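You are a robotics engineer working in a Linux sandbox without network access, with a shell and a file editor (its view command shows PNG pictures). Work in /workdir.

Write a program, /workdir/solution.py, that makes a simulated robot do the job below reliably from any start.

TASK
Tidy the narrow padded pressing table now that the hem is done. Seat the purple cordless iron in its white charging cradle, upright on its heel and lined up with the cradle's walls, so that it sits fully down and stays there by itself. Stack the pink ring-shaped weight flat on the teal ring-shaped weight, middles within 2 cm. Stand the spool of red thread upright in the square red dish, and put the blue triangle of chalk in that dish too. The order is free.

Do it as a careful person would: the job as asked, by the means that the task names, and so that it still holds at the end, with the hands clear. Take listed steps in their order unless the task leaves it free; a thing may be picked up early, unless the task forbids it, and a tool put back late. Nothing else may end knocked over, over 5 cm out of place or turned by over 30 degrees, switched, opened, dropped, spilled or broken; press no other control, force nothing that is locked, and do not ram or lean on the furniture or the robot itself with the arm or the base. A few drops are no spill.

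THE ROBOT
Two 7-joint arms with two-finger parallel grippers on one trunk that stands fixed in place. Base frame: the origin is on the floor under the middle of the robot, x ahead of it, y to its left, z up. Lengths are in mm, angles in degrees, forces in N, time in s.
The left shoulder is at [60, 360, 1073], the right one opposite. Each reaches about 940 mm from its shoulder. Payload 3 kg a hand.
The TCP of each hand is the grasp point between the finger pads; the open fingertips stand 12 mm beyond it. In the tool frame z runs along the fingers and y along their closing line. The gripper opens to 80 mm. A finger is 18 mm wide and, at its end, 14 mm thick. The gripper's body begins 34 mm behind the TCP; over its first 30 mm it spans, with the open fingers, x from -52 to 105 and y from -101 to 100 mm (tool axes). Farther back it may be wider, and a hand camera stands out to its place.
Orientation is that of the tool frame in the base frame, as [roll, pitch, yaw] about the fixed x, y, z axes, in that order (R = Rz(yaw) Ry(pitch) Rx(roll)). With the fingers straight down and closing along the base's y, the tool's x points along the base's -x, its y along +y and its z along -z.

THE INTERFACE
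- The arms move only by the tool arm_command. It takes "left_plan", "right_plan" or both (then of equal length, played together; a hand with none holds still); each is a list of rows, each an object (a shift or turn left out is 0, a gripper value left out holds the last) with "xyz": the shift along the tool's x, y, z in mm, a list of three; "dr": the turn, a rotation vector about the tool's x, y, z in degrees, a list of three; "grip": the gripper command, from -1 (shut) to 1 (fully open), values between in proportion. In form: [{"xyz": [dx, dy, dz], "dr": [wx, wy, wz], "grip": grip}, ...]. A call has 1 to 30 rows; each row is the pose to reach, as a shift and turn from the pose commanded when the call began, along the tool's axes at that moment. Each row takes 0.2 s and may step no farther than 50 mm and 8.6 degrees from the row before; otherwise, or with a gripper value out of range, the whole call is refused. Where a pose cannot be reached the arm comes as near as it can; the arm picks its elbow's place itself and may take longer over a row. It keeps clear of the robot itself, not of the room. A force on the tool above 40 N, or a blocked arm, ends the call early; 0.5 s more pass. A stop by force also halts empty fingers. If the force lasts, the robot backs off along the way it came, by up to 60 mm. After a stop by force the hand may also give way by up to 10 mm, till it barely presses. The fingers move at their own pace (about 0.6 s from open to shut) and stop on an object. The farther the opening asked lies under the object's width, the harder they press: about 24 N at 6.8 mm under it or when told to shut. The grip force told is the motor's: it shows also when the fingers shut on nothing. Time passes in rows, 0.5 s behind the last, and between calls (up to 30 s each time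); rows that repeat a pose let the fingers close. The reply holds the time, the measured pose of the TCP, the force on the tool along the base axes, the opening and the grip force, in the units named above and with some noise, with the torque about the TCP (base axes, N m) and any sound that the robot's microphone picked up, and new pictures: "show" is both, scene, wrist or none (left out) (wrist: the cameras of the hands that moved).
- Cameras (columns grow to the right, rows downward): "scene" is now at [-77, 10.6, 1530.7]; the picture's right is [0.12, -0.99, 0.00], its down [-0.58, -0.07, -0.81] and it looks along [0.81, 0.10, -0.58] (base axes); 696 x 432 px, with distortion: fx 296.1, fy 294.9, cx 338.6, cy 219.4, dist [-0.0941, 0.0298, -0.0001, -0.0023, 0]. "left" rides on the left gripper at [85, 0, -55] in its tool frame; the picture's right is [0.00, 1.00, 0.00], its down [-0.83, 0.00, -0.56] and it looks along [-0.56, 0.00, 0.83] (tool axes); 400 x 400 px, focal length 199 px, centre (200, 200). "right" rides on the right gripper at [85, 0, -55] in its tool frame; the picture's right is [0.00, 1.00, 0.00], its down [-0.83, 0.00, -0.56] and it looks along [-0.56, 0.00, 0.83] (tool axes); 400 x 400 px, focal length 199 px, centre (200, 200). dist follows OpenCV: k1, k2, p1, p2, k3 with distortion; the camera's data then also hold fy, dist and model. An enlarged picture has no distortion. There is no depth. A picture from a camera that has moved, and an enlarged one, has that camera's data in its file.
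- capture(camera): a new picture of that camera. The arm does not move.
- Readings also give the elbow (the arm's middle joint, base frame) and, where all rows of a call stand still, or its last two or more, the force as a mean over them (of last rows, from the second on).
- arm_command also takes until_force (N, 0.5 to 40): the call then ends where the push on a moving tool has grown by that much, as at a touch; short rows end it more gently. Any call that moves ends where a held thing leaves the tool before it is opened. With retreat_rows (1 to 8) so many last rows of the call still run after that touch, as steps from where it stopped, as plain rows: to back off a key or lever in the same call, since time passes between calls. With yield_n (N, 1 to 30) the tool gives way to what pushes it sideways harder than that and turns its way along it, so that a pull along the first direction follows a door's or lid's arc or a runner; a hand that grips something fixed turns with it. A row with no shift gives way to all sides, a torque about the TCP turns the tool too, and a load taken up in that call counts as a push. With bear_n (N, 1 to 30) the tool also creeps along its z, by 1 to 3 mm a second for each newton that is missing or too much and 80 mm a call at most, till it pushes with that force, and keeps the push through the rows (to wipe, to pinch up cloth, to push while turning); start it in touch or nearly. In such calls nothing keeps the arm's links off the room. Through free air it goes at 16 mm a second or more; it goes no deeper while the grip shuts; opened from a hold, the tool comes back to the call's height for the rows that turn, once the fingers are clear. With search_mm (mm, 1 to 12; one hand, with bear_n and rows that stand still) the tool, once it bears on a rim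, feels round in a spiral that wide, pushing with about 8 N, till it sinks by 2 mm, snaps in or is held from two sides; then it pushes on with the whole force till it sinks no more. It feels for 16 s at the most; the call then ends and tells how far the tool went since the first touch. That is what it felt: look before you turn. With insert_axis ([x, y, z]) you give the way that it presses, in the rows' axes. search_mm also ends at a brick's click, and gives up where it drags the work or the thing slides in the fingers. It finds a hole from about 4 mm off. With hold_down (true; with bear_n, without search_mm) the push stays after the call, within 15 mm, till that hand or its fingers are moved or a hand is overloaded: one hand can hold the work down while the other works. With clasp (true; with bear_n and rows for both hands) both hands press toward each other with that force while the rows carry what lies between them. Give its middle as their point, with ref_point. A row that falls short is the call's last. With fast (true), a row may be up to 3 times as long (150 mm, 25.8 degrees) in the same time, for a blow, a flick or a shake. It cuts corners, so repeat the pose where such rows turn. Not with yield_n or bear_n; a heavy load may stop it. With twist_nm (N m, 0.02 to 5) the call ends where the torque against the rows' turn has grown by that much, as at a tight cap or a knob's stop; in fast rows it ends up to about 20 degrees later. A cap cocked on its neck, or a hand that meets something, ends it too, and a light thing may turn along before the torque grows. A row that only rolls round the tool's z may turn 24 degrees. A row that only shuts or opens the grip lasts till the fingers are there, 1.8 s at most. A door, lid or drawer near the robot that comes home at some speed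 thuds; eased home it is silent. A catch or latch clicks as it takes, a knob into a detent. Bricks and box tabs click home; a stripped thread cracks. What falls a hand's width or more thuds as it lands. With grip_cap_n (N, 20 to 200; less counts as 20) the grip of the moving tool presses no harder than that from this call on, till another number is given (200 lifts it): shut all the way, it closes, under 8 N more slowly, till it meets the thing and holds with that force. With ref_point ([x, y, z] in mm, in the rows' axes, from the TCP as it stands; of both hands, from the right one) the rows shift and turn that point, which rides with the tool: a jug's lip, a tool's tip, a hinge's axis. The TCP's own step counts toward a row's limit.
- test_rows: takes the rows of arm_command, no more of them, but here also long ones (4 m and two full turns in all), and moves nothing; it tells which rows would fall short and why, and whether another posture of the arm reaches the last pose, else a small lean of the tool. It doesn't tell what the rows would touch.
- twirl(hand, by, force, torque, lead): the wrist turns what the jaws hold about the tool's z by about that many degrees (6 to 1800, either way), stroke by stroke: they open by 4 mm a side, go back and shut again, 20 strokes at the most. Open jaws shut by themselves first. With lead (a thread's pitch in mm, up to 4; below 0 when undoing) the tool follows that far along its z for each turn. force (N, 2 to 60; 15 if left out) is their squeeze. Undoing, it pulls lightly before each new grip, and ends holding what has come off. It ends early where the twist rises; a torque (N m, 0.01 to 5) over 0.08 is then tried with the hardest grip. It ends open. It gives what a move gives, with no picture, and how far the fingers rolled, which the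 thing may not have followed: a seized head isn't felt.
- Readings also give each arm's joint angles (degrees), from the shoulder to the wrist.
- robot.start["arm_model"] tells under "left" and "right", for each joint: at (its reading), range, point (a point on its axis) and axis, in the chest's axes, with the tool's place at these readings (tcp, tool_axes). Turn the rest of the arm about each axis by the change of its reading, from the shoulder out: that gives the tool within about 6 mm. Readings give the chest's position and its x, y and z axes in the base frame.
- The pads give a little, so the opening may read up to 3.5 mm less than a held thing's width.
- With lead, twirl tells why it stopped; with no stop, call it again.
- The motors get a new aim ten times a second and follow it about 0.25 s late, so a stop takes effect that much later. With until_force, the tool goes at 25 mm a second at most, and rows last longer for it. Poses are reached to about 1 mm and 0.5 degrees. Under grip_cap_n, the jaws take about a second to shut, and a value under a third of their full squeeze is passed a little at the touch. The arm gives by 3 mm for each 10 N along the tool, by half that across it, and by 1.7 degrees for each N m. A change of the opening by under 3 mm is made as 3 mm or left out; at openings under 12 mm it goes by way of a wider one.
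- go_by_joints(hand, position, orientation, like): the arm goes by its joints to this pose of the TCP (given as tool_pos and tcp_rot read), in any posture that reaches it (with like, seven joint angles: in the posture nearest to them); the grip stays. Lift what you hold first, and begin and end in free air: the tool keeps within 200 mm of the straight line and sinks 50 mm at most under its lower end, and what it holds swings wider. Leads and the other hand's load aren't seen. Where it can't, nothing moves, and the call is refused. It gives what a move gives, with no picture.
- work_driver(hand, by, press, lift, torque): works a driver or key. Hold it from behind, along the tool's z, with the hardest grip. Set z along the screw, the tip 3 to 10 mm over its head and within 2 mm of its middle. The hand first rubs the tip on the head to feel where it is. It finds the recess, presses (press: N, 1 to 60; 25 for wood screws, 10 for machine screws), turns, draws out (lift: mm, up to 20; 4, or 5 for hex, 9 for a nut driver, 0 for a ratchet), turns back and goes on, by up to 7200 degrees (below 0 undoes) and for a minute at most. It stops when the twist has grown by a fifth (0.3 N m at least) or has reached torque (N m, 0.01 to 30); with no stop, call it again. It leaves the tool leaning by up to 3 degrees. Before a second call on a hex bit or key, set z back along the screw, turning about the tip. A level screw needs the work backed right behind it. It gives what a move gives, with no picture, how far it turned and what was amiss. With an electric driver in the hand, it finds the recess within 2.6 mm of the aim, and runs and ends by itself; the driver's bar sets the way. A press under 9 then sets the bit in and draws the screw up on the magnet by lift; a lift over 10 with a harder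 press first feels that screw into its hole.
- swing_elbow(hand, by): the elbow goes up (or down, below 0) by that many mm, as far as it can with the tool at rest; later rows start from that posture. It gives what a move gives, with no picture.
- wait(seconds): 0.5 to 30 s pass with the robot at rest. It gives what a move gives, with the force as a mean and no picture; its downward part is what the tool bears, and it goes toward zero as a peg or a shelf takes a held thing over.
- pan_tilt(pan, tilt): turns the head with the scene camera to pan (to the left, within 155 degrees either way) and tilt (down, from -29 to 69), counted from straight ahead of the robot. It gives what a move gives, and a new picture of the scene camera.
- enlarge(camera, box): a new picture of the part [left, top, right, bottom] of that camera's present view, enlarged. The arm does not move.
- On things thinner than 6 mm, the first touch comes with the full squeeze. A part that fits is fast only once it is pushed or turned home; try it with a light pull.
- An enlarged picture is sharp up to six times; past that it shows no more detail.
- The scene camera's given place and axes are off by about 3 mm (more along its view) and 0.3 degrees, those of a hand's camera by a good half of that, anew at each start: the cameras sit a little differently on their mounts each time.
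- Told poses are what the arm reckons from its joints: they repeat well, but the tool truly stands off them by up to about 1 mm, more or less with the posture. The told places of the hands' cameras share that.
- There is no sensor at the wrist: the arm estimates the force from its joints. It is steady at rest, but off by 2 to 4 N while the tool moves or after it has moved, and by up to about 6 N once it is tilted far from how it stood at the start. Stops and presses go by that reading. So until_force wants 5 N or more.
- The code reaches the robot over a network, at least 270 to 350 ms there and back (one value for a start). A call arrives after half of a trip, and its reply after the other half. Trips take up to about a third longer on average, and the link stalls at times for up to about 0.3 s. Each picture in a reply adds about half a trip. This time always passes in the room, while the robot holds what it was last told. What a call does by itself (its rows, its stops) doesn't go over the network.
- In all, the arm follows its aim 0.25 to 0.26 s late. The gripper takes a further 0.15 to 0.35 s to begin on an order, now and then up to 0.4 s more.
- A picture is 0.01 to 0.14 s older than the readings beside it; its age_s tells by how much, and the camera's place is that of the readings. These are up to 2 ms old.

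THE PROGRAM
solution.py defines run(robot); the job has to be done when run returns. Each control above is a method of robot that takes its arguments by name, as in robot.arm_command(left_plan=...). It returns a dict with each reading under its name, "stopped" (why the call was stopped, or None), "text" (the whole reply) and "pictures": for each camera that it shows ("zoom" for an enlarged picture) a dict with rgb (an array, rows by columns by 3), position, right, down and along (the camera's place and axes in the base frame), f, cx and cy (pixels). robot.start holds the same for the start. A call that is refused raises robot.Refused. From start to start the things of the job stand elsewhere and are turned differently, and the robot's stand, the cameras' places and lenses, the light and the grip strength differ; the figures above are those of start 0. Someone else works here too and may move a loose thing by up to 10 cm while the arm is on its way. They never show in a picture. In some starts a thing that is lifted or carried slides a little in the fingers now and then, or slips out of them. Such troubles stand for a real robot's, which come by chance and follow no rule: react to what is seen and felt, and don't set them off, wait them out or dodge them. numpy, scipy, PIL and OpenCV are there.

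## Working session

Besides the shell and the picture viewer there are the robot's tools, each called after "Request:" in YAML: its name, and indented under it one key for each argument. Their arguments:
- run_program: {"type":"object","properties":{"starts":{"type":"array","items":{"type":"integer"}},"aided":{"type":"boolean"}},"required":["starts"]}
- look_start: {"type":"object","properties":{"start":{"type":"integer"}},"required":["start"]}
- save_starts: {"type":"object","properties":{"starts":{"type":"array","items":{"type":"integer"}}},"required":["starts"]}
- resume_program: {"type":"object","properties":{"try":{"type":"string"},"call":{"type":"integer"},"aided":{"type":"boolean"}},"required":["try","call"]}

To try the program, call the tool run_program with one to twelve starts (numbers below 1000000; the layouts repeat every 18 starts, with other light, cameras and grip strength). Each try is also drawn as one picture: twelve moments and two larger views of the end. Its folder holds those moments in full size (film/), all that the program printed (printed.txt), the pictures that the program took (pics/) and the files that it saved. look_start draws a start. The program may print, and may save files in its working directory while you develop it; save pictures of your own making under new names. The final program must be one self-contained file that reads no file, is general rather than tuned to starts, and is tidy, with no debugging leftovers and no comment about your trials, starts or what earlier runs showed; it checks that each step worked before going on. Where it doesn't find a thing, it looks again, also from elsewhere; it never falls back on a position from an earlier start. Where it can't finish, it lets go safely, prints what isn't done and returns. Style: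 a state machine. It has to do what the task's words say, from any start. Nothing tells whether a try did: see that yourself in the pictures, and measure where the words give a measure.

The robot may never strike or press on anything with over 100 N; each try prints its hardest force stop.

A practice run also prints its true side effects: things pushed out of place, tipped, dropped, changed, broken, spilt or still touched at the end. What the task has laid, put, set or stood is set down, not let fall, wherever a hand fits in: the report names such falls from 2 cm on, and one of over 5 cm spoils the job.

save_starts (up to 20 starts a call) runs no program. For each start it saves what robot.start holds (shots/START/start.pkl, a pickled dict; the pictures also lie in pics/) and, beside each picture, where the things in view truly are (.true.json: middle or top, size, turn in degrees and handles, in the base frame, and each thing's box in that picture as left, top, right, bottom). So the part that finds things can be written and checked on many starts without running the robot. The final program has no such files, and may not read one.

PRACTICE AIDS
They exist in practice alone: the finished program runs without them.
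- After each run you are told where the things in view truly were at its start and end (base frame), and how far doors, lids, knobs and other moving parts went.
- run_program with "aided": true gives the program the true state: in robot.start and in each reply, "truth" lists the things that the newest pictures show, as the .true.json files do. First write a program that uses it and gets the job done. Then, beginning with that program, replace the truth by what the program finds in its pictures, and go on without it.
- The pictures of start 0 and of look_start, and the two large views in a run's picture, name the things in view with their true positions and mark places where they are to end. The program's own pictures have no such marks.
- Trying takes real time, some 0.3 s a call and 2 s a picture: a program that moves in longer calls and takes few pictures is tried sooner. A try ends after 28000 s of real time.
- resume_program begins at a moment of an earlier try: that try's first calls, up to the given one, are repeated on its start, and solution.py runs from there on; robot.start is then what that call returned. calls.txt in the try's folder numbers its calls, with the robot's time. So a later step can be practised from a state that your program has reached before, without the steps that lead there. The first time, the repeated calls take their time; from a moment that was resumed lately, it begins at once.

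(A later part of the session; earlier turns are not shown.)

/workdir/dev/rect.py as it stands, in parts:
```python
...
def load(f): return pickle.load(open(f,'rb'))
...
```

```bash
cd /workdir; ls; ls dev runs shots; cat dev/base.py; cat dev/e6.py; nproc; python3 -c "import cv2, scipy, numpy; print(cv2.__version__, scipy.__version__, numpy.__version__)"
```

```text
dev
pics
runs
shots
solution.py
start0
dev:
base.py
e1.py
e2.py
e3.py
e4.py
e5.py
e6.py
kin.py
mont.py
pk.py
rect.py

runs:
002_start0
003_start0
004_start3
005_start3
006_start0
006_start3
007_start9
008_start0
009_start3
009_start4
009_start5
009_start6
009_start7
009_start8

shots:
0
1
10
11
12
13
14
15
16
17
2
3
4
5
6
7
8
9
import pickle
import numpy as np, cv2
from scipy.spatial.transform import Rotation as Rot

def rpy(r): return Rot.from_euler('xyz', r, degrees=True).as_matrix()
def unit(v): v=np.asarray(v,float); return v/np.linalg.norm(v)
def frame(z, x):
    z=unit(z); x=np.asarray(x,float); x=unit(x-z*(x@z)); return np.column_stack([x,np.cross(z,x),z])
def Rz(a): return Rot.from_euler('z',a,degrees=True).as_matrix()
DOWN=frame([0,0,-1],[-1,0,0])
CAM_P=np.array([85,0,-55.]); CAM_R=np.array([[0,1,0],[-0.826,0,-0.564],[-0.564,0,0.826]]).T
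class B:
    def __init__(s, robot):
        s.r=robot; s.last=robot.start; s.n=0; s.log=[]
    def pose(s,h): return np.array(s.last[h+'_tool_pos']), rpy(s.last[h+'_tcp_rot'])
    def rows(s,h,p,R,step=45,ang=8,grip=None):
        p0,R0=s.pose(h); d=R0.T@(np.asarray(p)-p0); w=Rot.from_matrix(R0.T@R).as_rotvec(degrees=True)
        n=max(1,int(np.ceil(max(np.linalg.norm(d)/step,np.linalg.norm(w)/ang))))
        rows=[{'xyz':list(d*k/n),'dr':list(w*k/n)} for k in range(1,n+1)]
        if grip is not None:
            for r in rows: r['grip']=grip
        return rows
    def move(s,h,p,R,step=45,ang=8,grip=None,**kw):
        while True:
            rows=s.rows(h,p,R,step,ang,grip)
            s.last=s.r.arm_command(**{h+'_plan':rows[:30]},**kw)
            if len(rows)<=30 or s.last['stopped']: break
        q,Q=s.pose(h)
        if s.last['stopped'] or np.linalg.norm(q-p)>3: print('move',h,np.round(p,1),'err',np.round(q-p,1),'ang',round(np.degrees(Rot.from_matrix(Q.T@R).magnitude()),1),'F',s.last[h+'_force'],'T',s.last[h+'_wrist_torque'],'w',s.last[h+'_gripper_width'],s.last[h+'_finger_force'],'q',s.last[h+'_joint angles'],s.last['stopped'])
        return s.last
    def grip(s,h,g,**kw):
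        s.last=s.r.arm_command(**{h+'_plan':[{'grip':g},{'grip':g},{'grip':g}]},**kw)
        print('grip',s.last[h+'_gripper_width'],s.last[h+'_finger_force'],s.last[h+'_force'])
    def keep(s,name,r,cam):
        pic=r['pictures'][cam]
        pickle.dump({'pic':pic,'truth':r.get('truth'),'read':{k:v for k,v in r.items() if k not in('pictures','truth')}},open(name+'.pkl','wb'))
        return pic
    def cap(s,cam,name):
        return s.keep(name,s.r.capture(camera=cam),cam)
    def zoom(s,cam,box,name):
        return s.keep(name,s.r.enlarge(camera=cam,box=[int(b) for b in box]),'zoom')
    def look(s,h,eye,at,up):
        z=unit(np.asarray(at,float)-eye); up=np.asarray(up,float); d=-unit(up-z*(up@z)); C=np.column_stack([np.cross(d,z),d,z])
        R=C@np.linalg.inv(CAM_R); U,_,Vt=np.linalg.svd(R); R=U@Vt
        return s.move(h,np.asarray(eye)-R@CAM_P,R)
def proj(pic,P):
    d=np.atleast_2d(P)-pic['position']; z=d@pic['along']; x=d@pic['right']/z; y=d@pic['down']/z
    if 'dist' in pic:
        k1,k2,p1,p2,k3=pic['dist']; r2=x*x+y*y; g=1+k1*r2+k2*r2*r2+k3*r2**3
        x,y=x*g+2*p1*x*y+p2*(r2+2*x*x), y*g+p1*(r2+2*y*y)+2*p2*x*y
    return np.column_stack([pic['f']*x+pic['cx'],pic.get('fy',pic['f'])*y+pic['cy']])
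def truth(r,name):
    return [t for t in r['truth'] if t['name']==name]
def hand(yaw,pitch,up=True):
    z=Rz(yaw)@np.array([np.cos(np.radians(pitch)),0,-np.sin(np.radians(pitch))]); return frame(z,[0,0,1 if up else -1])
def wrap(a,p=360): return (a+p/2)%p-p/2
def run(robot):
    b=B(robot); W={}
    def upd(r,tag):
        for t in r['truth']:
            n=t['name']
            if 'centre' not in t or n not in('cordless iron','iron charging base','pattern weight','thread spool','red sorting dish','tailors chalk','thimble'): continue
            if n=='pattern weight':
                ks=[k for k in ('w0','w1') if k in W]
                d=[np.linalg.norm(np.array(W[k]['centre'])-t['centre']) for k in ks]
                both=[q for q in r['truth'] if q['name']==n]
                if len(both)==2: n='w%d'%both.index(t)
                elif ks: n=ks[int(np.argmin(d))]
                else: n='w0'
            if n in W and (np.linalg.norm(np.array(W[n]['centre'])-t['centre'])>2.5 or abs(W[n]['tilt']-t['tilt'])>1):
                h=b.h; print('##',tag,n,W[n]['centre'],'->',t['centre'],t['yaw'],t['tilt'],'tcp',b.last[h+'_tool_pos'],'w',b.last[h+'_gripper_width'],'t',b.last['time'])
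            W[n]=t
    def go(tag,p,R,**kw):
        b.move(b.h,p,R,show='both' if kw.pop('both',False) else 'wrist',**kw); upd(b.last,tag)
    b.h='right'
    upd(robot.start,'start')
    b.move('left',[430,380,1250],DOWN); b.move('right',[430,-330,1250],DOWN,show='both'); upd(b.last,'park')
    def c(n): return np.array(W[n]['centre'])
    # iron
    def ipose():
        t=W['cordless iron']; RI=Rz(t['yaw']); return c('cordless iron')-[0,0,125],RI,hand(t['yaw']+90,8)
    g=np.array([-22,-16,128])
    I,RI,R=ipose()
    b.last=robot.go_by_joints(hand='right',position=list(I+RI@g-R[:,2]*150+[0,0,100]),orientation=list(Rot.from_matrix(R).as_euler('xyz',degrees=True)),like=[45,0,0,140,-130,56,-30])
    for d in (150,100,60):
        I,RI,R=ipose(); go('iron pre%d'%d,I+RI@g-R[:,2]*d,R,grip=0.6)
    I,RI,R=ipose(); H=I+RI@g; go('iron at',H,R,step=10,until_force=8); b.grip('right',-1)
    go('iron up',H+[0,0,20],R,step=10); go('iron up2',H+[0,0,58],R,step=10)
    t=W['iron charging base']; RC=Rz(t['yaw']); C=c('iron charging base')+[0,0,8]+RC@[2.5,0,0]; R=hand(t['yaw']+90,8)
    go('iron mid',(C+RC@g+[0,0,28]+H+[0,0,58])/2,R,step=20)
    go('iron over',C+RC@g+[0,0,28],R,step=20)
    go('iron down',C+RC@g-[0,0,4],R,step=3,until_force=8); b.grip('right',0.6); p,_=b.pose('right')
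    go('iron free',p-R[:,2]*90,R,step=15); go('back',[480,-100,1200],R)
    b.last=robot.go_by_joints(hand='right',position=[430,-330,1200],orientation=[180,0,180],like=[6,-30,3,130,0,80,8])
    upd(robot.capture(camera='scene'),'survey')
    def job(n,zg,opening,yawf,target,carry):
        for d in (160,100,50):
            P,yaw=yawf(); R=Rz(yaw)@DOWN
            go(n+' pre%d'%d,[P[0],P[1],897+zg+d],R,grip=opening/40-1)
        P,yaw=yawf(); R=Rz(yaw)@DOWN
        go(n+' at',[P[0],P[1],897+zg],R,step=10,until_force=8); b.grip(b.h,-1)
        go(n+' up',[P[0],P[1],897+zg+20],R,step=10); go(n+' up2',[P[0],P[1],897+zg+carry],R,step=15)
        T,ty=target(yaw); R=Rz(ty)@DOWN
        go(n+' mid',[(T[0]+P[0])/2,(T[1]+P[1])/2,897+zg+carry],Rz((ty+yaw)/2)@DOWN,step=20)
        T,ty=target(yaw); R=Rz(ty)@DOWN
        go(n+' over',[T[0],T[1],897+zg+carry],R,step=20)
        T,ty=target(yaw); R=Rz(ty)@DOWN
        go(n+' over2',[T[0],T[1],897+zg+carry],R,step=20)
        go(n+' down',[T[0],T[1],T[2]+zg-4],R,step=4,until_force=6); b.grip(b.h,min(1,(b.last[b.h+'_gripper_width']+8)/40-1))
        go(n+' free',[T[0],T[1],1030],R,step=25)
    def chalk():
        t=W['tailors chalk']; return c('tailors chalk')+Rz(t['yaw'])@[0,-3.7,0]+Rz(t['yaw']+120*best())@[0,3.7,0],wrap(t['yaw']+120*best(),180)
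    def best():
        return min(range(3),key=lambda k:abs(wrap(W['tailors chalk']['yaw']+120*k,180)))
    side={}
    def chalk_t(yaw):
        t=W['red sorting dish']; y=wrap(t['yaw'],90); side['y']=y
        return np.r_[c('red sorting dish')[:2],900]+Rz(y)@[17,0,0],y
    job('chalk',14,52,chalk,chalk_t,35)
    job('spool',42,60,lambda:(c('thread spool'),0),lambda yaw:(np.r_[c('red sorting dish')[:2],900]+Rz(side['y'])@[-23,0,0],0),35)
    b.move('right',[430,-330,1200],DOWN,show='both'); upd(b.last,'park2'); b.h='left'
    job('ring',15,80,lambda:(c('w0'),0),lambda yaw:(np.r_[c('w1')[:2],911],0),30)
    b.move('left',[430,380,1250],DOWN,show='both'); upd(b.last,'end')
2
4.12.0 1.16.1 2.3.5
```

```bash
cd /workdir; cat dev/rect.py dev/kin.py dev/mont.py dev/pk.py; ls runs/009_start3 runs/009_start3/pics; cat shots/0/pics/*scene*.true.json | head -100
```

```text
import sys,pickle
sys.path.insert(0,'/workdir/dev')
from base import *
def load(f): return pickle.load(open(f,'rb'))
def rectify(pic,O,U,V,ur,vr,s=3,grid=10):
    us=np.arange(ur[0],ur[1],1/s); vs=np.arange(vr[1],vr[0],-1/s)
    uu,vv=np.meshgrid(us,vs)
    P=np.asarray(O)+uu.reshape(-1,1)*np.asarray(U)+vv.reshape(-1,1)*np.asarray(V)
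    px=proj(pic,P).astype(np.float32)-0.5
    im=cv2.remap(pic['rgb'],px[:,0].reshape(uu.shape),px[:,1].reshape(uu.shape),cv2.INTER_CUBIC)
    im=np.ascontiguousarray(im[:,:,::-1])
    if grid:
        ov=im.copy()
        for u in range(int(np.ceil(ur[0]/grid)*grid),int(ur[1]),grid):
            x=int(round((u-ur[0])*s)); cv2.line(ov,(x,0),(x,im.shape[0]),(0,255,255) if u%50==0 else (255,255,0),1)
        for v in range(int(np.ceil(vr[0]/grid)*grid),int(vr[1]),grid):
            y=int(round((vr[1]-v)*s)); cv2.line(ov,(0,y),(im.shape[1],y),(0,255,255) if v%50==0 else (255,255,0),1)
        im=cv2.addWeighted(im,0.7,ov,0.3,0)
        for u in range(int(np.ceil(ur[0]/50)*50),int(ur[1]),50): cv2.putText(im,str(u),(int((u-ur[0])*s)+2,12),0,0.45,(0,255,255),1)
        for v in range(int(np.ceil(vr[0]/50)*50),int(vr[1]),50): cv2.putText(im,str(v),(2,int((vr[1]-v)*s)-2),0,0.45,(0,255,255),1)
    return im
import sys,pickle
sys.path.insert(0,'/workdir/dev')
from base import *
from scipy.optimize import least_squares
class Kin:
    def __init__(s,start,h):
        m=start['arm_model'][h]; s.at=np.array(m['at']); s.rng=np.array(m['range']); 
        s.pt=np.array(m['point'])+start['chest position']; s.ax=np.array(m['axis']); s.ax/=np.linalg.norm(s.ax,axis=1)[:,None]
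        s.tcp=np.array(m['tcp'])+start['chest position']; s.R=rpy(start[h+'_tcp_rot'])
    def fk(s,q,pts=False):
        R=np.eye(3); t=np.zeros(3); P=[]
        for i in range(7):
            P.append(R@s.pt[i]+t)
            Q=Rot.from_rotvec(s.ax[i]*np.radians(q[i]-s.at[i])).as_matrix()
            t=t+R@(s.pt[i]-Q@s.pt[i]); R=R@Q
        if pts: return R@s.tcp+t,R@s.R,np.array(P)
        return R@s.tcp+t,R@s.R
    def ik(s,p,R,q0,w=0.02):
        def f(q):
            a,A=s.fk(q); return np.r_[a-p,300*Rot.from_matrix(A@R.T).as_rotvec(),w*(q-q0)]
        r=least_squares(f,np.clip(q0,s.rng[:,0]+1,s.rng[:,1]-1),bounds=(s.rng[:,0],s.rng[:,1]))
        return r.x,np.linalg.norm(r.fun[:6])
import sys
from PIL import Image, ImageDraw
def mont(files,out,cols=3,size=None):
    ims=[Image.open(f).convert('RGB') for f in files]
    if size: ims=[i.resize((size,int(i.height*size/i.width)),Image.LANCZOS) for i in ims]
    w=max(i.width for i in ims); h=max(i.height for i in ims)
    rows=(len(ims)+cols-1)//cols
    W=Image.new('RGB',(w*cols,h*rows))
    for k,i in enumerate(ims):
        W.paste(i,((k%cols)*w,(k//cols)*h)); ImageDraw.Draw(W).text(((k%cols)*w+3,(k//cols)*h+3),'/'.join(files[k].split('/')[-3:]),fill=(255,255,0))
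    W.save(out)
if __name__=='__main__':
    mont(sys.argv[4:],sys.argv[1],int(sys.argv[2]),int(sys.argv[3]) or None)
import sys,pickle
from PIL import Image, ImageDraw
out,cols,size,D=sys.argv[1],int(sys.argv[2]),int(sys.argv[3]),sys.argv[4]
ims=[]
for n in sys.argv[5:]:
    i=Image.fromarray(pickle.load(open(f'{D}/{n}.pkl','rb'))['pic']['rgb']); i=i.resize((size,int(i.height*size/i.width)),Image.LANCZOS); ImageDraw.Draw(i).text((3,3),n,fill=(255,255,0)); ims.append(i)
h=max(i.height for i in ims); W=Image.new('RGB',(size*cols,h*((len(ims)+cols-1)//cols)))
for k,i in enumerate(ims): W.paste(i,((k%cols)*size,(k//cols)*h))
W.save(out)
runs/009_start3:
calls.txt
film
film.png
pics
printed.txt
solution.py

runs/009_start3/pics:
000_left.json
000_left.png
000_right.json
000_right.png
000_scene.json
000_scene.png
002_right.json
002_right.png
002_scene.json
002_scene.png
004_right.json
004_right.png
006_right.json
006_right.png
007_right.json
007_right.png
008_right.json
008_right.png
011_right.json
011_right.png
012_right.json
012_right.png
013_right.json
013_right.png
015_right.json
015_right.png
016_right.json
016_right.png
019_right.json
019_right.png
020_right.json
020_right.png
023_scene.json
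023_scene.png
024_right.json
024_right.png
025_right.json
025_right.png
027_right.json
027_right.png
028_right.json
028_right.png
031_right.json
031_right.png
032_right.json
032_right.png
033_right.json
033_right.png
035_right.json
035_right.png
036_right.json
036_right.png
037_right.json
037_right.png
040_right.json
040_right.png
041_right.json
041_right.png
043_right.json
043_right.png
044_right.json
044_right.png
045_right.json
045_right.png
048_right.json
048_right.png
049_right.json
049_right.png
050_right.json
050_right.png
052_right.json
052_right.png
053_right.json
053_right.png
054_right.json
054_right.png
057_right.json
057_right.png
058_right.json
058_right.png
058_scene.json
058_scene.png
059_left.json
059_left.png
060_left.json
060_left.png
061_left.json
061_left.png
063_left.json
063_left.png
065_left.json
065_left.png
067_left.json
067_left.png
068_left.json
068_left.png
069_left.json
069_left.png
070_left.json
070_left.png
072_left.json
072_left.png
074_left.json
074_left.png
076_left.json
076_left.png
076_scene.json
076_scene.png
{"time_s": 0.0, "things": [{"name": "cordless iron", "centre": [677.0, -66.0, 1022.0], "size": [98.0, 88.0, 250.0], "yaw": -91.0, "tilt": 0, "foot_top_z": [897.0, 1147.0], "handles": [[676.0, -101.0, 997.0]], "box": [374, 176, 409, 251]}, {"name": "iron charging base", "top": [879.0, 32.0, 927.0], "size": [96.0, 88.0], "yaw": -91.0}, {"name": "pattern weight", "centre": [561.0, 80.0, 904.0], "size": [64.0, 64.0, 14.0], "yaw": -91.0, "tilt": 0, "foot_top_z": [897.0, 911.0], "box": [331, 255, 352, 273]}, {"name": "pattern weight", "centre": [712.0, 105.0, 904.0], "size": [64.0, 64.0, 14.0], "yaw": 83.0, "tilt": 0, "foot_top_z": [897.0, 911.0], "box": [330, 225, 349, 240]}, {"name": "thread spool", "centre": [599.0, -84.0, 923.0],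 "size": [31.0, 27.0, 52.0], "yaw": 6.0, "tilt": 0, "foot_top_z": [897.0, 949.0], "box": [391, 244, 403, 264]}, {"name": "red sorting dish", "centre": [434.0, 25.0, 909.0], "size": [90.0, 90.0, 25.0], "yaw": 125.0, "tilt": 0, "foot_top_z": [897.0, 922.0], "box": [335, 277, 381, 318]}, {"name": "tailors chalk", "centre": [547.0, -8.0, 901.0], "size": [41.0, 38.0, 8.0], "yaw": -161.0, "tilt": 0, "foot_top_z": [897.0, 905.0], "box": [364, 265, 377, 277]}, {"name": "cordless iron heat dial", "centre": [677.0, -81.0, 982.0], "handles": [[677.0, -83.0, 982.0]], "moves": "turns", "axis": [0.02, 1.0, 0.0], "pivot": [677.0, -71.0, 982.0], "now": 0.0, "shut_open": [0.0, 180.0], "box": [394, 221, 401, 227]}, {"name": "thimble", "centre": [406.0, -96.0, 909.0], "size": [20.0, 17.0, 23.0], "yaw": -91.0, "tilt": 0, "foot_top_z": [897.0, 920.0], "box": [400, 305, 407, 316]}]}
```

```bash
cd /workdir; python3 dev/mont.py /tmp/m1.png 3 600 shots/{0,1,2,3,4,5,6,7,8}/pics/*scene.png; python3 dev/mont.py /tmp/m2.png 5 360 runs/009_start3/pics/{002,004,006,007,008,011,013,016,019,020,024,025,027,028,031,033,036,037,040,041}_right.png; cat runs/009_start3/calls.txt | head -30
```

```text
1 1.7 s arm_command
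2 3.8 s arm_command
3 7.6 s go_by_joints
4 9.0 s arm_command
5 10.5 s arm_command
6 11.8 s arm_command
7 15.2 s arm_command
8 17.2 s arm_command
9 18.4 s arm_command
10 20.2 s arm_command
11 22.4 s arm_command
12 24.6 s arm_command
13 28.0 s arm_command
14 30.2 s arm_command
15 32.5 s arm_command
16 34.9 s arm_command
17 38.8 s go_by_joints
18 39.1 s capture
19 43.0 s arm_command
20 45.2 s arm_command
21 46.6 s arm_command
22 50.3 s arm_command
23 52.6 s arm_command
24 54.1 s arm_command
25 55.3 s arm_command
26 56.9 s arm_command
27 58.4 s arm_command
28 59.6 s arm_command
29 62.8 s arm_command
30 64.8 s arm_command
```

View /tmp/m1.png

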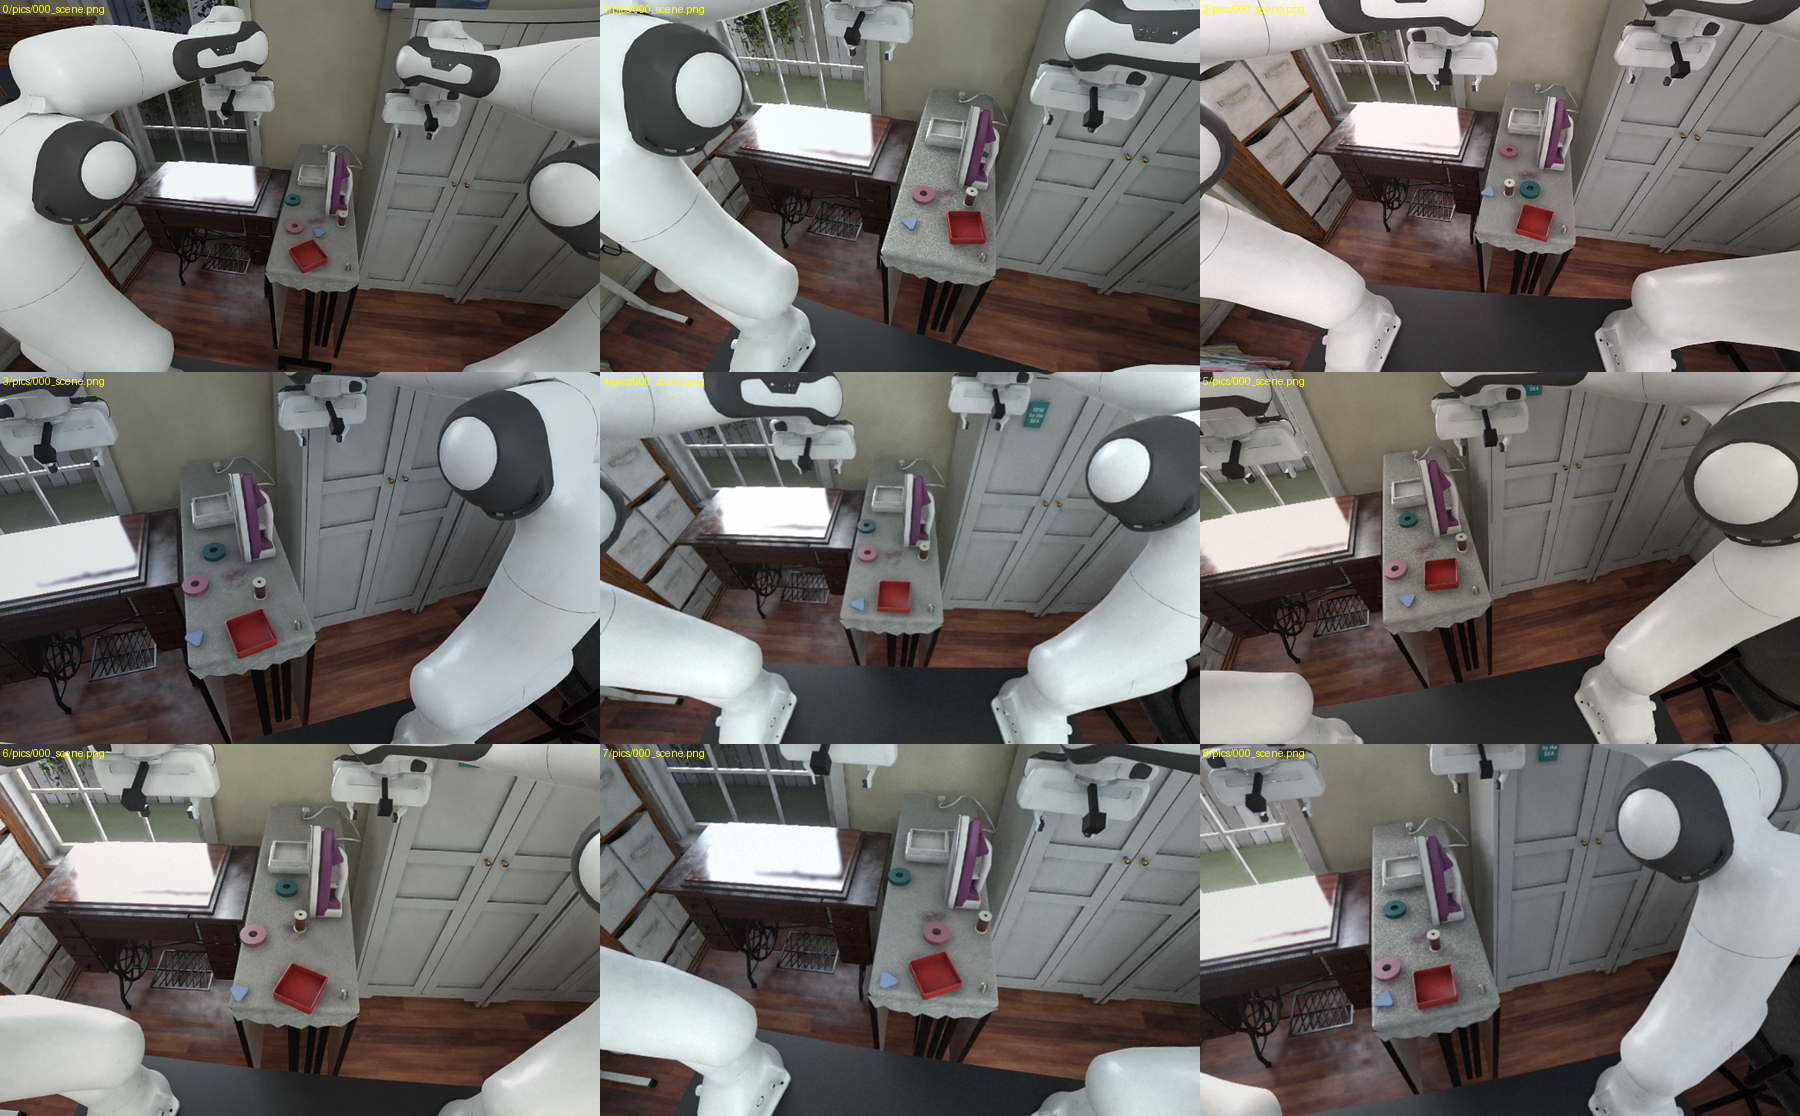

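View /tmp/m2.png

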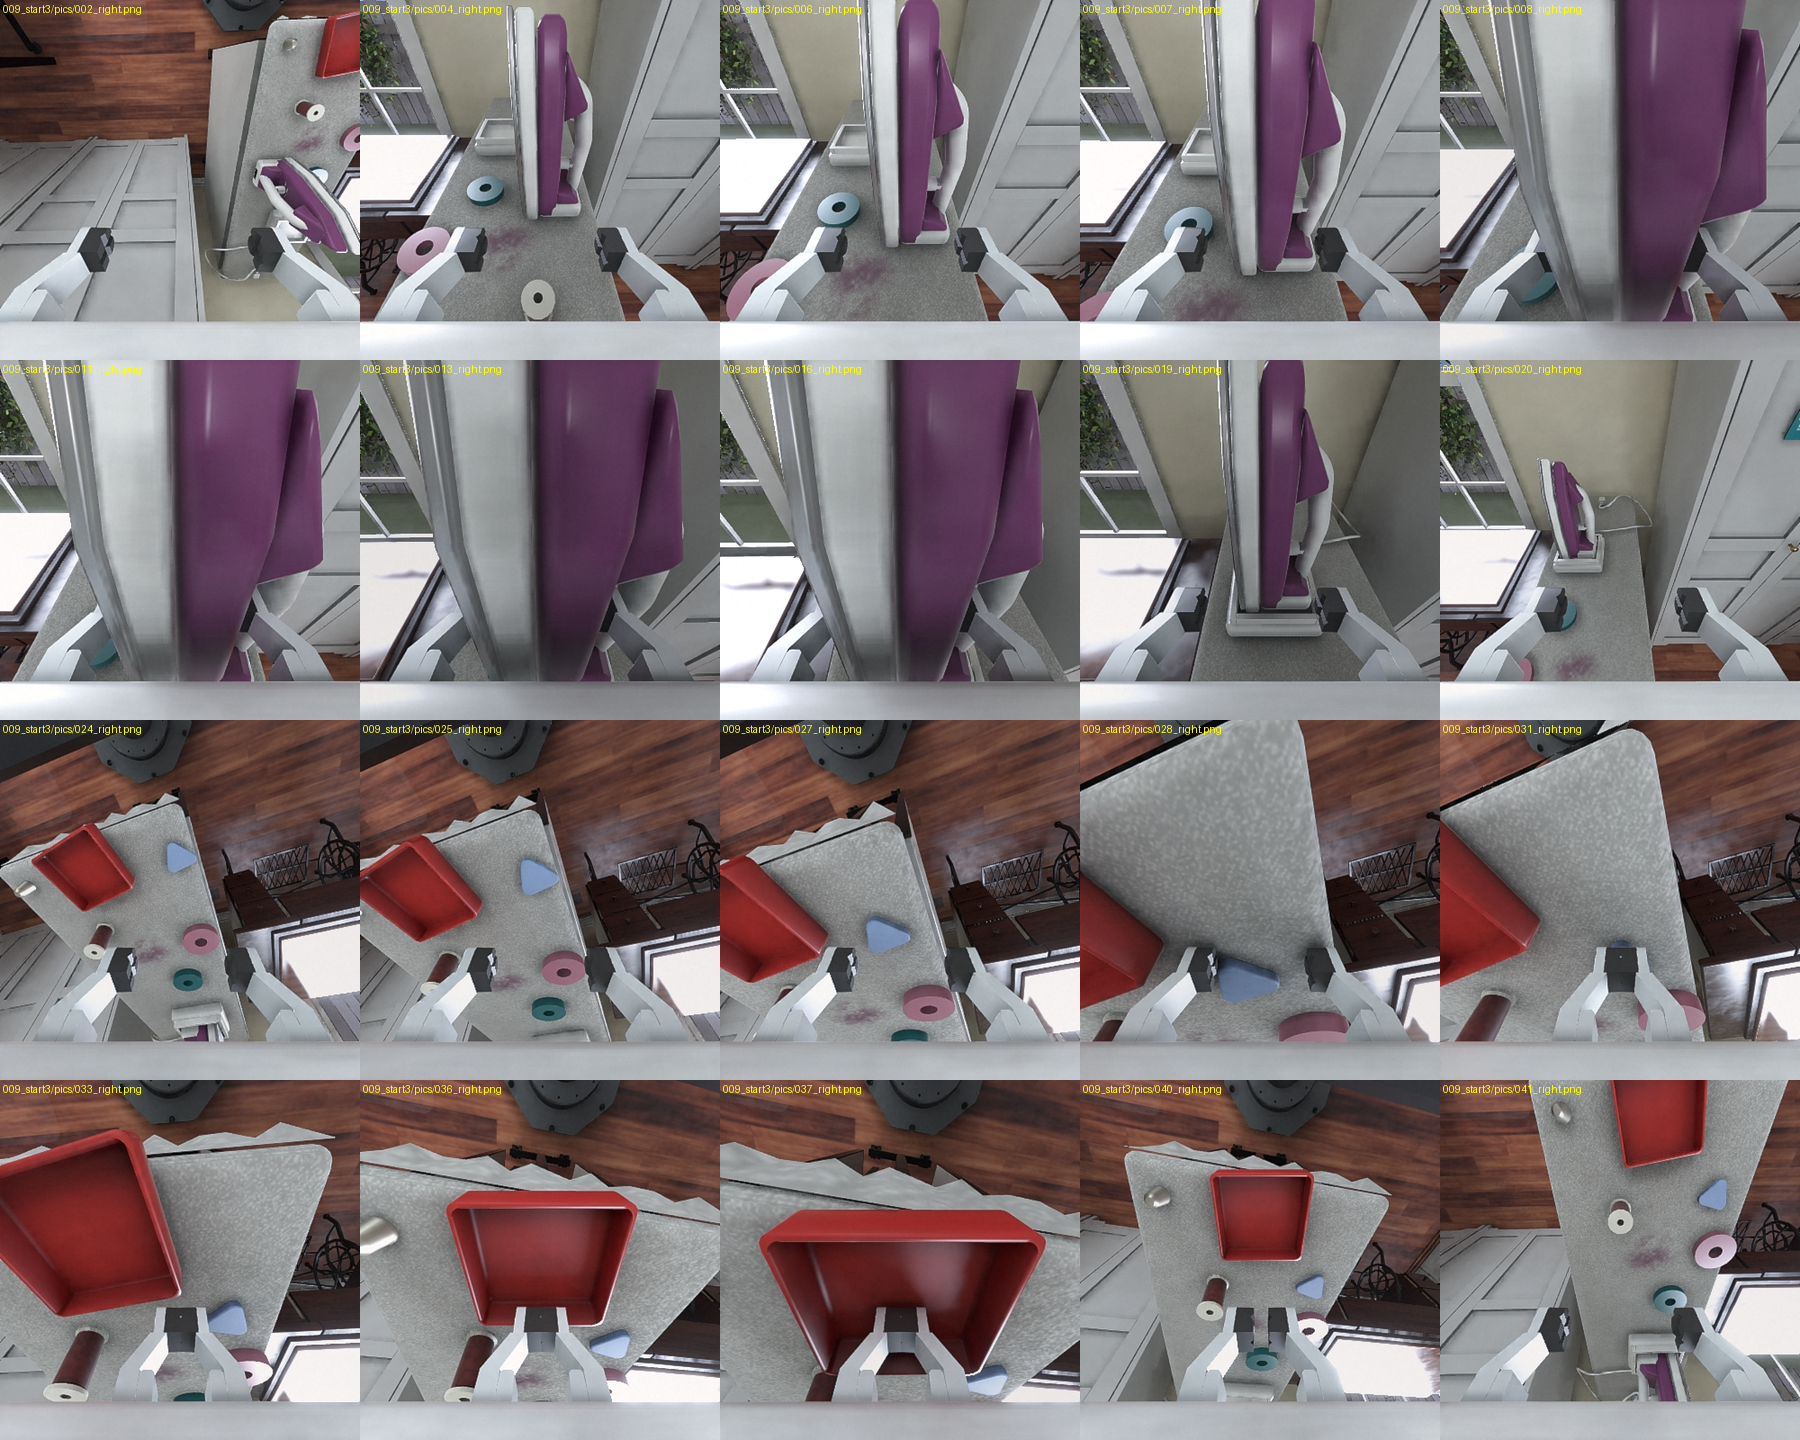

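```bash
cd /workdir; df -h . | tail -1; ls runs/002_start0/*.pkl runs/008_start0/*.pkl runs/006_start0/*.pkl | xargs -n1 basename | tr '\n' ' '; cat > /tmp/lay.py <<'E'
import json,glob,numpy as np
for s in range(18):
    T={}
    for f in sorted(glob.glob(f'shots/{s}/pics/*.true.json')):
        th=json.load(open(f))['things']; ws=[t for t in th if t['name']=='pattern weight']
        for t in th:
            if t['name']!='pattern weight': T[t['name']]=t
        if len(ws)==2: T['pink'],T['teal']=ws
    c=lambda n: np.array(T[n].get('centre',T[n].get('top')))[:2]
    names={'iron':'cordless iron','crad':'iron charging base','dish':'red sorting dish','chalk':'tailors chalk','spool':'thread spool','thim':'thimble','pink':'pink','teal':'teal'}
    print(s,' '.join(f"{k}({c(v)[0]:.0f},{c(v)[1]:.0f})" for k,v in names.items() if v in T), 'ch-th %.0f'%np.linalg.norm(c('tailors chalk')-c('thimble')) if 'thimble' in T else '')
E
python3 /tmp/lay.py; cat runs/009_start3/pics/004_right.json
```

```text
/dev/vda        252G  1.7G   80G   3% /
l_cradle.pkl l_cradle_z.pkl r_front.pkl r_front0.pkl r_front_z.pkl r_side.pkl r_side2.pkl r_side2_z.pkl r_side_z.pkl s2.pkl s_all.pkl s_cradle.pkl s_iron.pkl at_l.pkl at_r.pkl at_s.pkl down_l.pkl down_r.pkl down_s.pkl free_l.pkl free_r.pkl free_s.pkl open_l.pkl open_s.pkl over_l.pkl over_r.pkl over_s.pkl pre_l.pkl pre_r.pkl pre_s.pkl shut_l.pkl shut_r.pkl shut_s.pkl up_l.pkl up_r.pkl up_s.pkl chalk.pkl chalk_z.pkl dish.pkl dish_z.pkl hand.pkl i_handle.pkl i_handle2.pkl i_handle2_z.pkl i_handle3.pkl i_handle3_z.pkl i_handle_z.pkl i_near.pkl i_near2.pkl i_near2_z.pkl i_near3.pkl i_near3_z.pkl i_near4.pkl i_near4_z.pkl i_near_z.pkl i_sole.pkl i_sole2.pkl i_sole2_z.pkl i_sole_z.pkl spool.pkl spool_z.pkl thimble.pkl thimble_z.pkl weight.pkl weight_z.pkl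 0 iron(677,-66) crad(879,32) dish(434,25) chalk(547,-8) spool(599,-84) thim(406,-96) pink(561,80) teal(712,105) ch-th 166
1 iron(592,-23) crad(785,94) dish(399,-25) chalk(378,121) spool(495,-23) thim(325,-77) pink(484,106) teal(701,-34) ch-th 205
2 iron(566,-158) crad(775,-73) dish(310,-90) chalk(422,47) spool(420,-15) thim(294,-171) pink(609,-13) teal(435,-81) ch-th 253
3 iron(594,-89) crad(791,19) dish(325,-29) chalk(346,95) spool(433,-68) thim(325,-133) pink(500,85) teal(614,31) ch-th 229
4 iron(539,-66) crad(742,31) dish(301,5) chalk(282,99) spool(459,-84) pink(464,93) teal(596,108) 
5 iron(606,-5) crad(799,110) dish(408,26) chalk(346,123) spool(503,-43) thim(339,-58) pink(452,153) teal(665,119) ch-th 181
6 iron(551,-21) crad(746,91) dish(289,23) chalk(270,151) spool(471,40) thim(283,-70) pink(430,152) teal(616,90) ch-th 221
7 iron(546,-78) crad(740,35) dish(289,-22) chalk(264,72) spool(448,-126) thim(278,-129) pink(410,-17) teal(599,101) ch-th 201
8 iron(577,-24) crad(772,89) dish(334,28) chalk(328,140) spool(458,17) pink(408,135) teal(618,118) 
9 iron(605,-37) crad(797,81) dish(361,7) chalk(392,138) spool(420,-88) pink(484,48) teal(653,75) 
10 iron(588,-18) crad(779,102) dish(344,26) chalk(354,148) spool(462,30) thim(322,-77) pink(457,115) teal(548,94) ch-th 227
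11 iron(545,-9) crad(732,117) dish(343,41) chalk(352,149) spool(448,-51) thim(281,-76) pink(436,73) teal(547,162) ch-th 236
12 iron(550,-78) crad(758,10) dish(316,3) chalk(426,7) spool(472,-44) thim(279,-95) pink(429,85) teal(529,33) ch-th 179
13 iron(565,-133) crad(772,-43) dish(330,-55) chalk(489,-55) spool(464,-132) thim(294,-153) pink(477,28) teal(612,27) ch-th 218
14 iron(571,-88) crad(776,4) dish(342,-17) chalk(343,88) spool(435,-64) pink(495,79) teal(652,84) 
15 iron(672,-93) crad(874,8) dish(433,-26) chalk(465,99) spool(436,-128) thim(402,-126) pink(590,56) teal(747,59) ch-th 234
16 iron(570,-3) crad(762,114) dish(326,43) chalk(316,125) spool(483,11) thim(303,-59) pink(468,132) teal(580,117) ch-th 184
17 iron(621,-80) crad(816,33) dish(378,-29) chalk(341,94) spool(537,-60) thim(353,-130) pink(565,53) teal(677,69) ch-th 224
{"position": [385.3, -72.1, 1138.0], "right": [0.0125, -0.9999, -0.0031], "down": [-0.6702, -0.0061, -0.7422], "along": [0.7421, 0.0113, -0.6702], "f": 199.1, "cx": 200.0, "cy": 200.0, "age_s": 0.026}
```

```bash
cd /workdir; python3 dev/pk.py /tmp/m1.png 4 450 runs/008_start0 i_near i_near2 i_near3 i_near4 i_near_z i_near2_z i_near3_z i_near4_z i_handle i_handle2 i_sole i_sole2; python3 dev/pk.py /tmp/m2.png 3 600 runs/002_start0 l_cradle l_cradle_z r_front s_all s_cradle s_iron
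```

```text
(no output)
```

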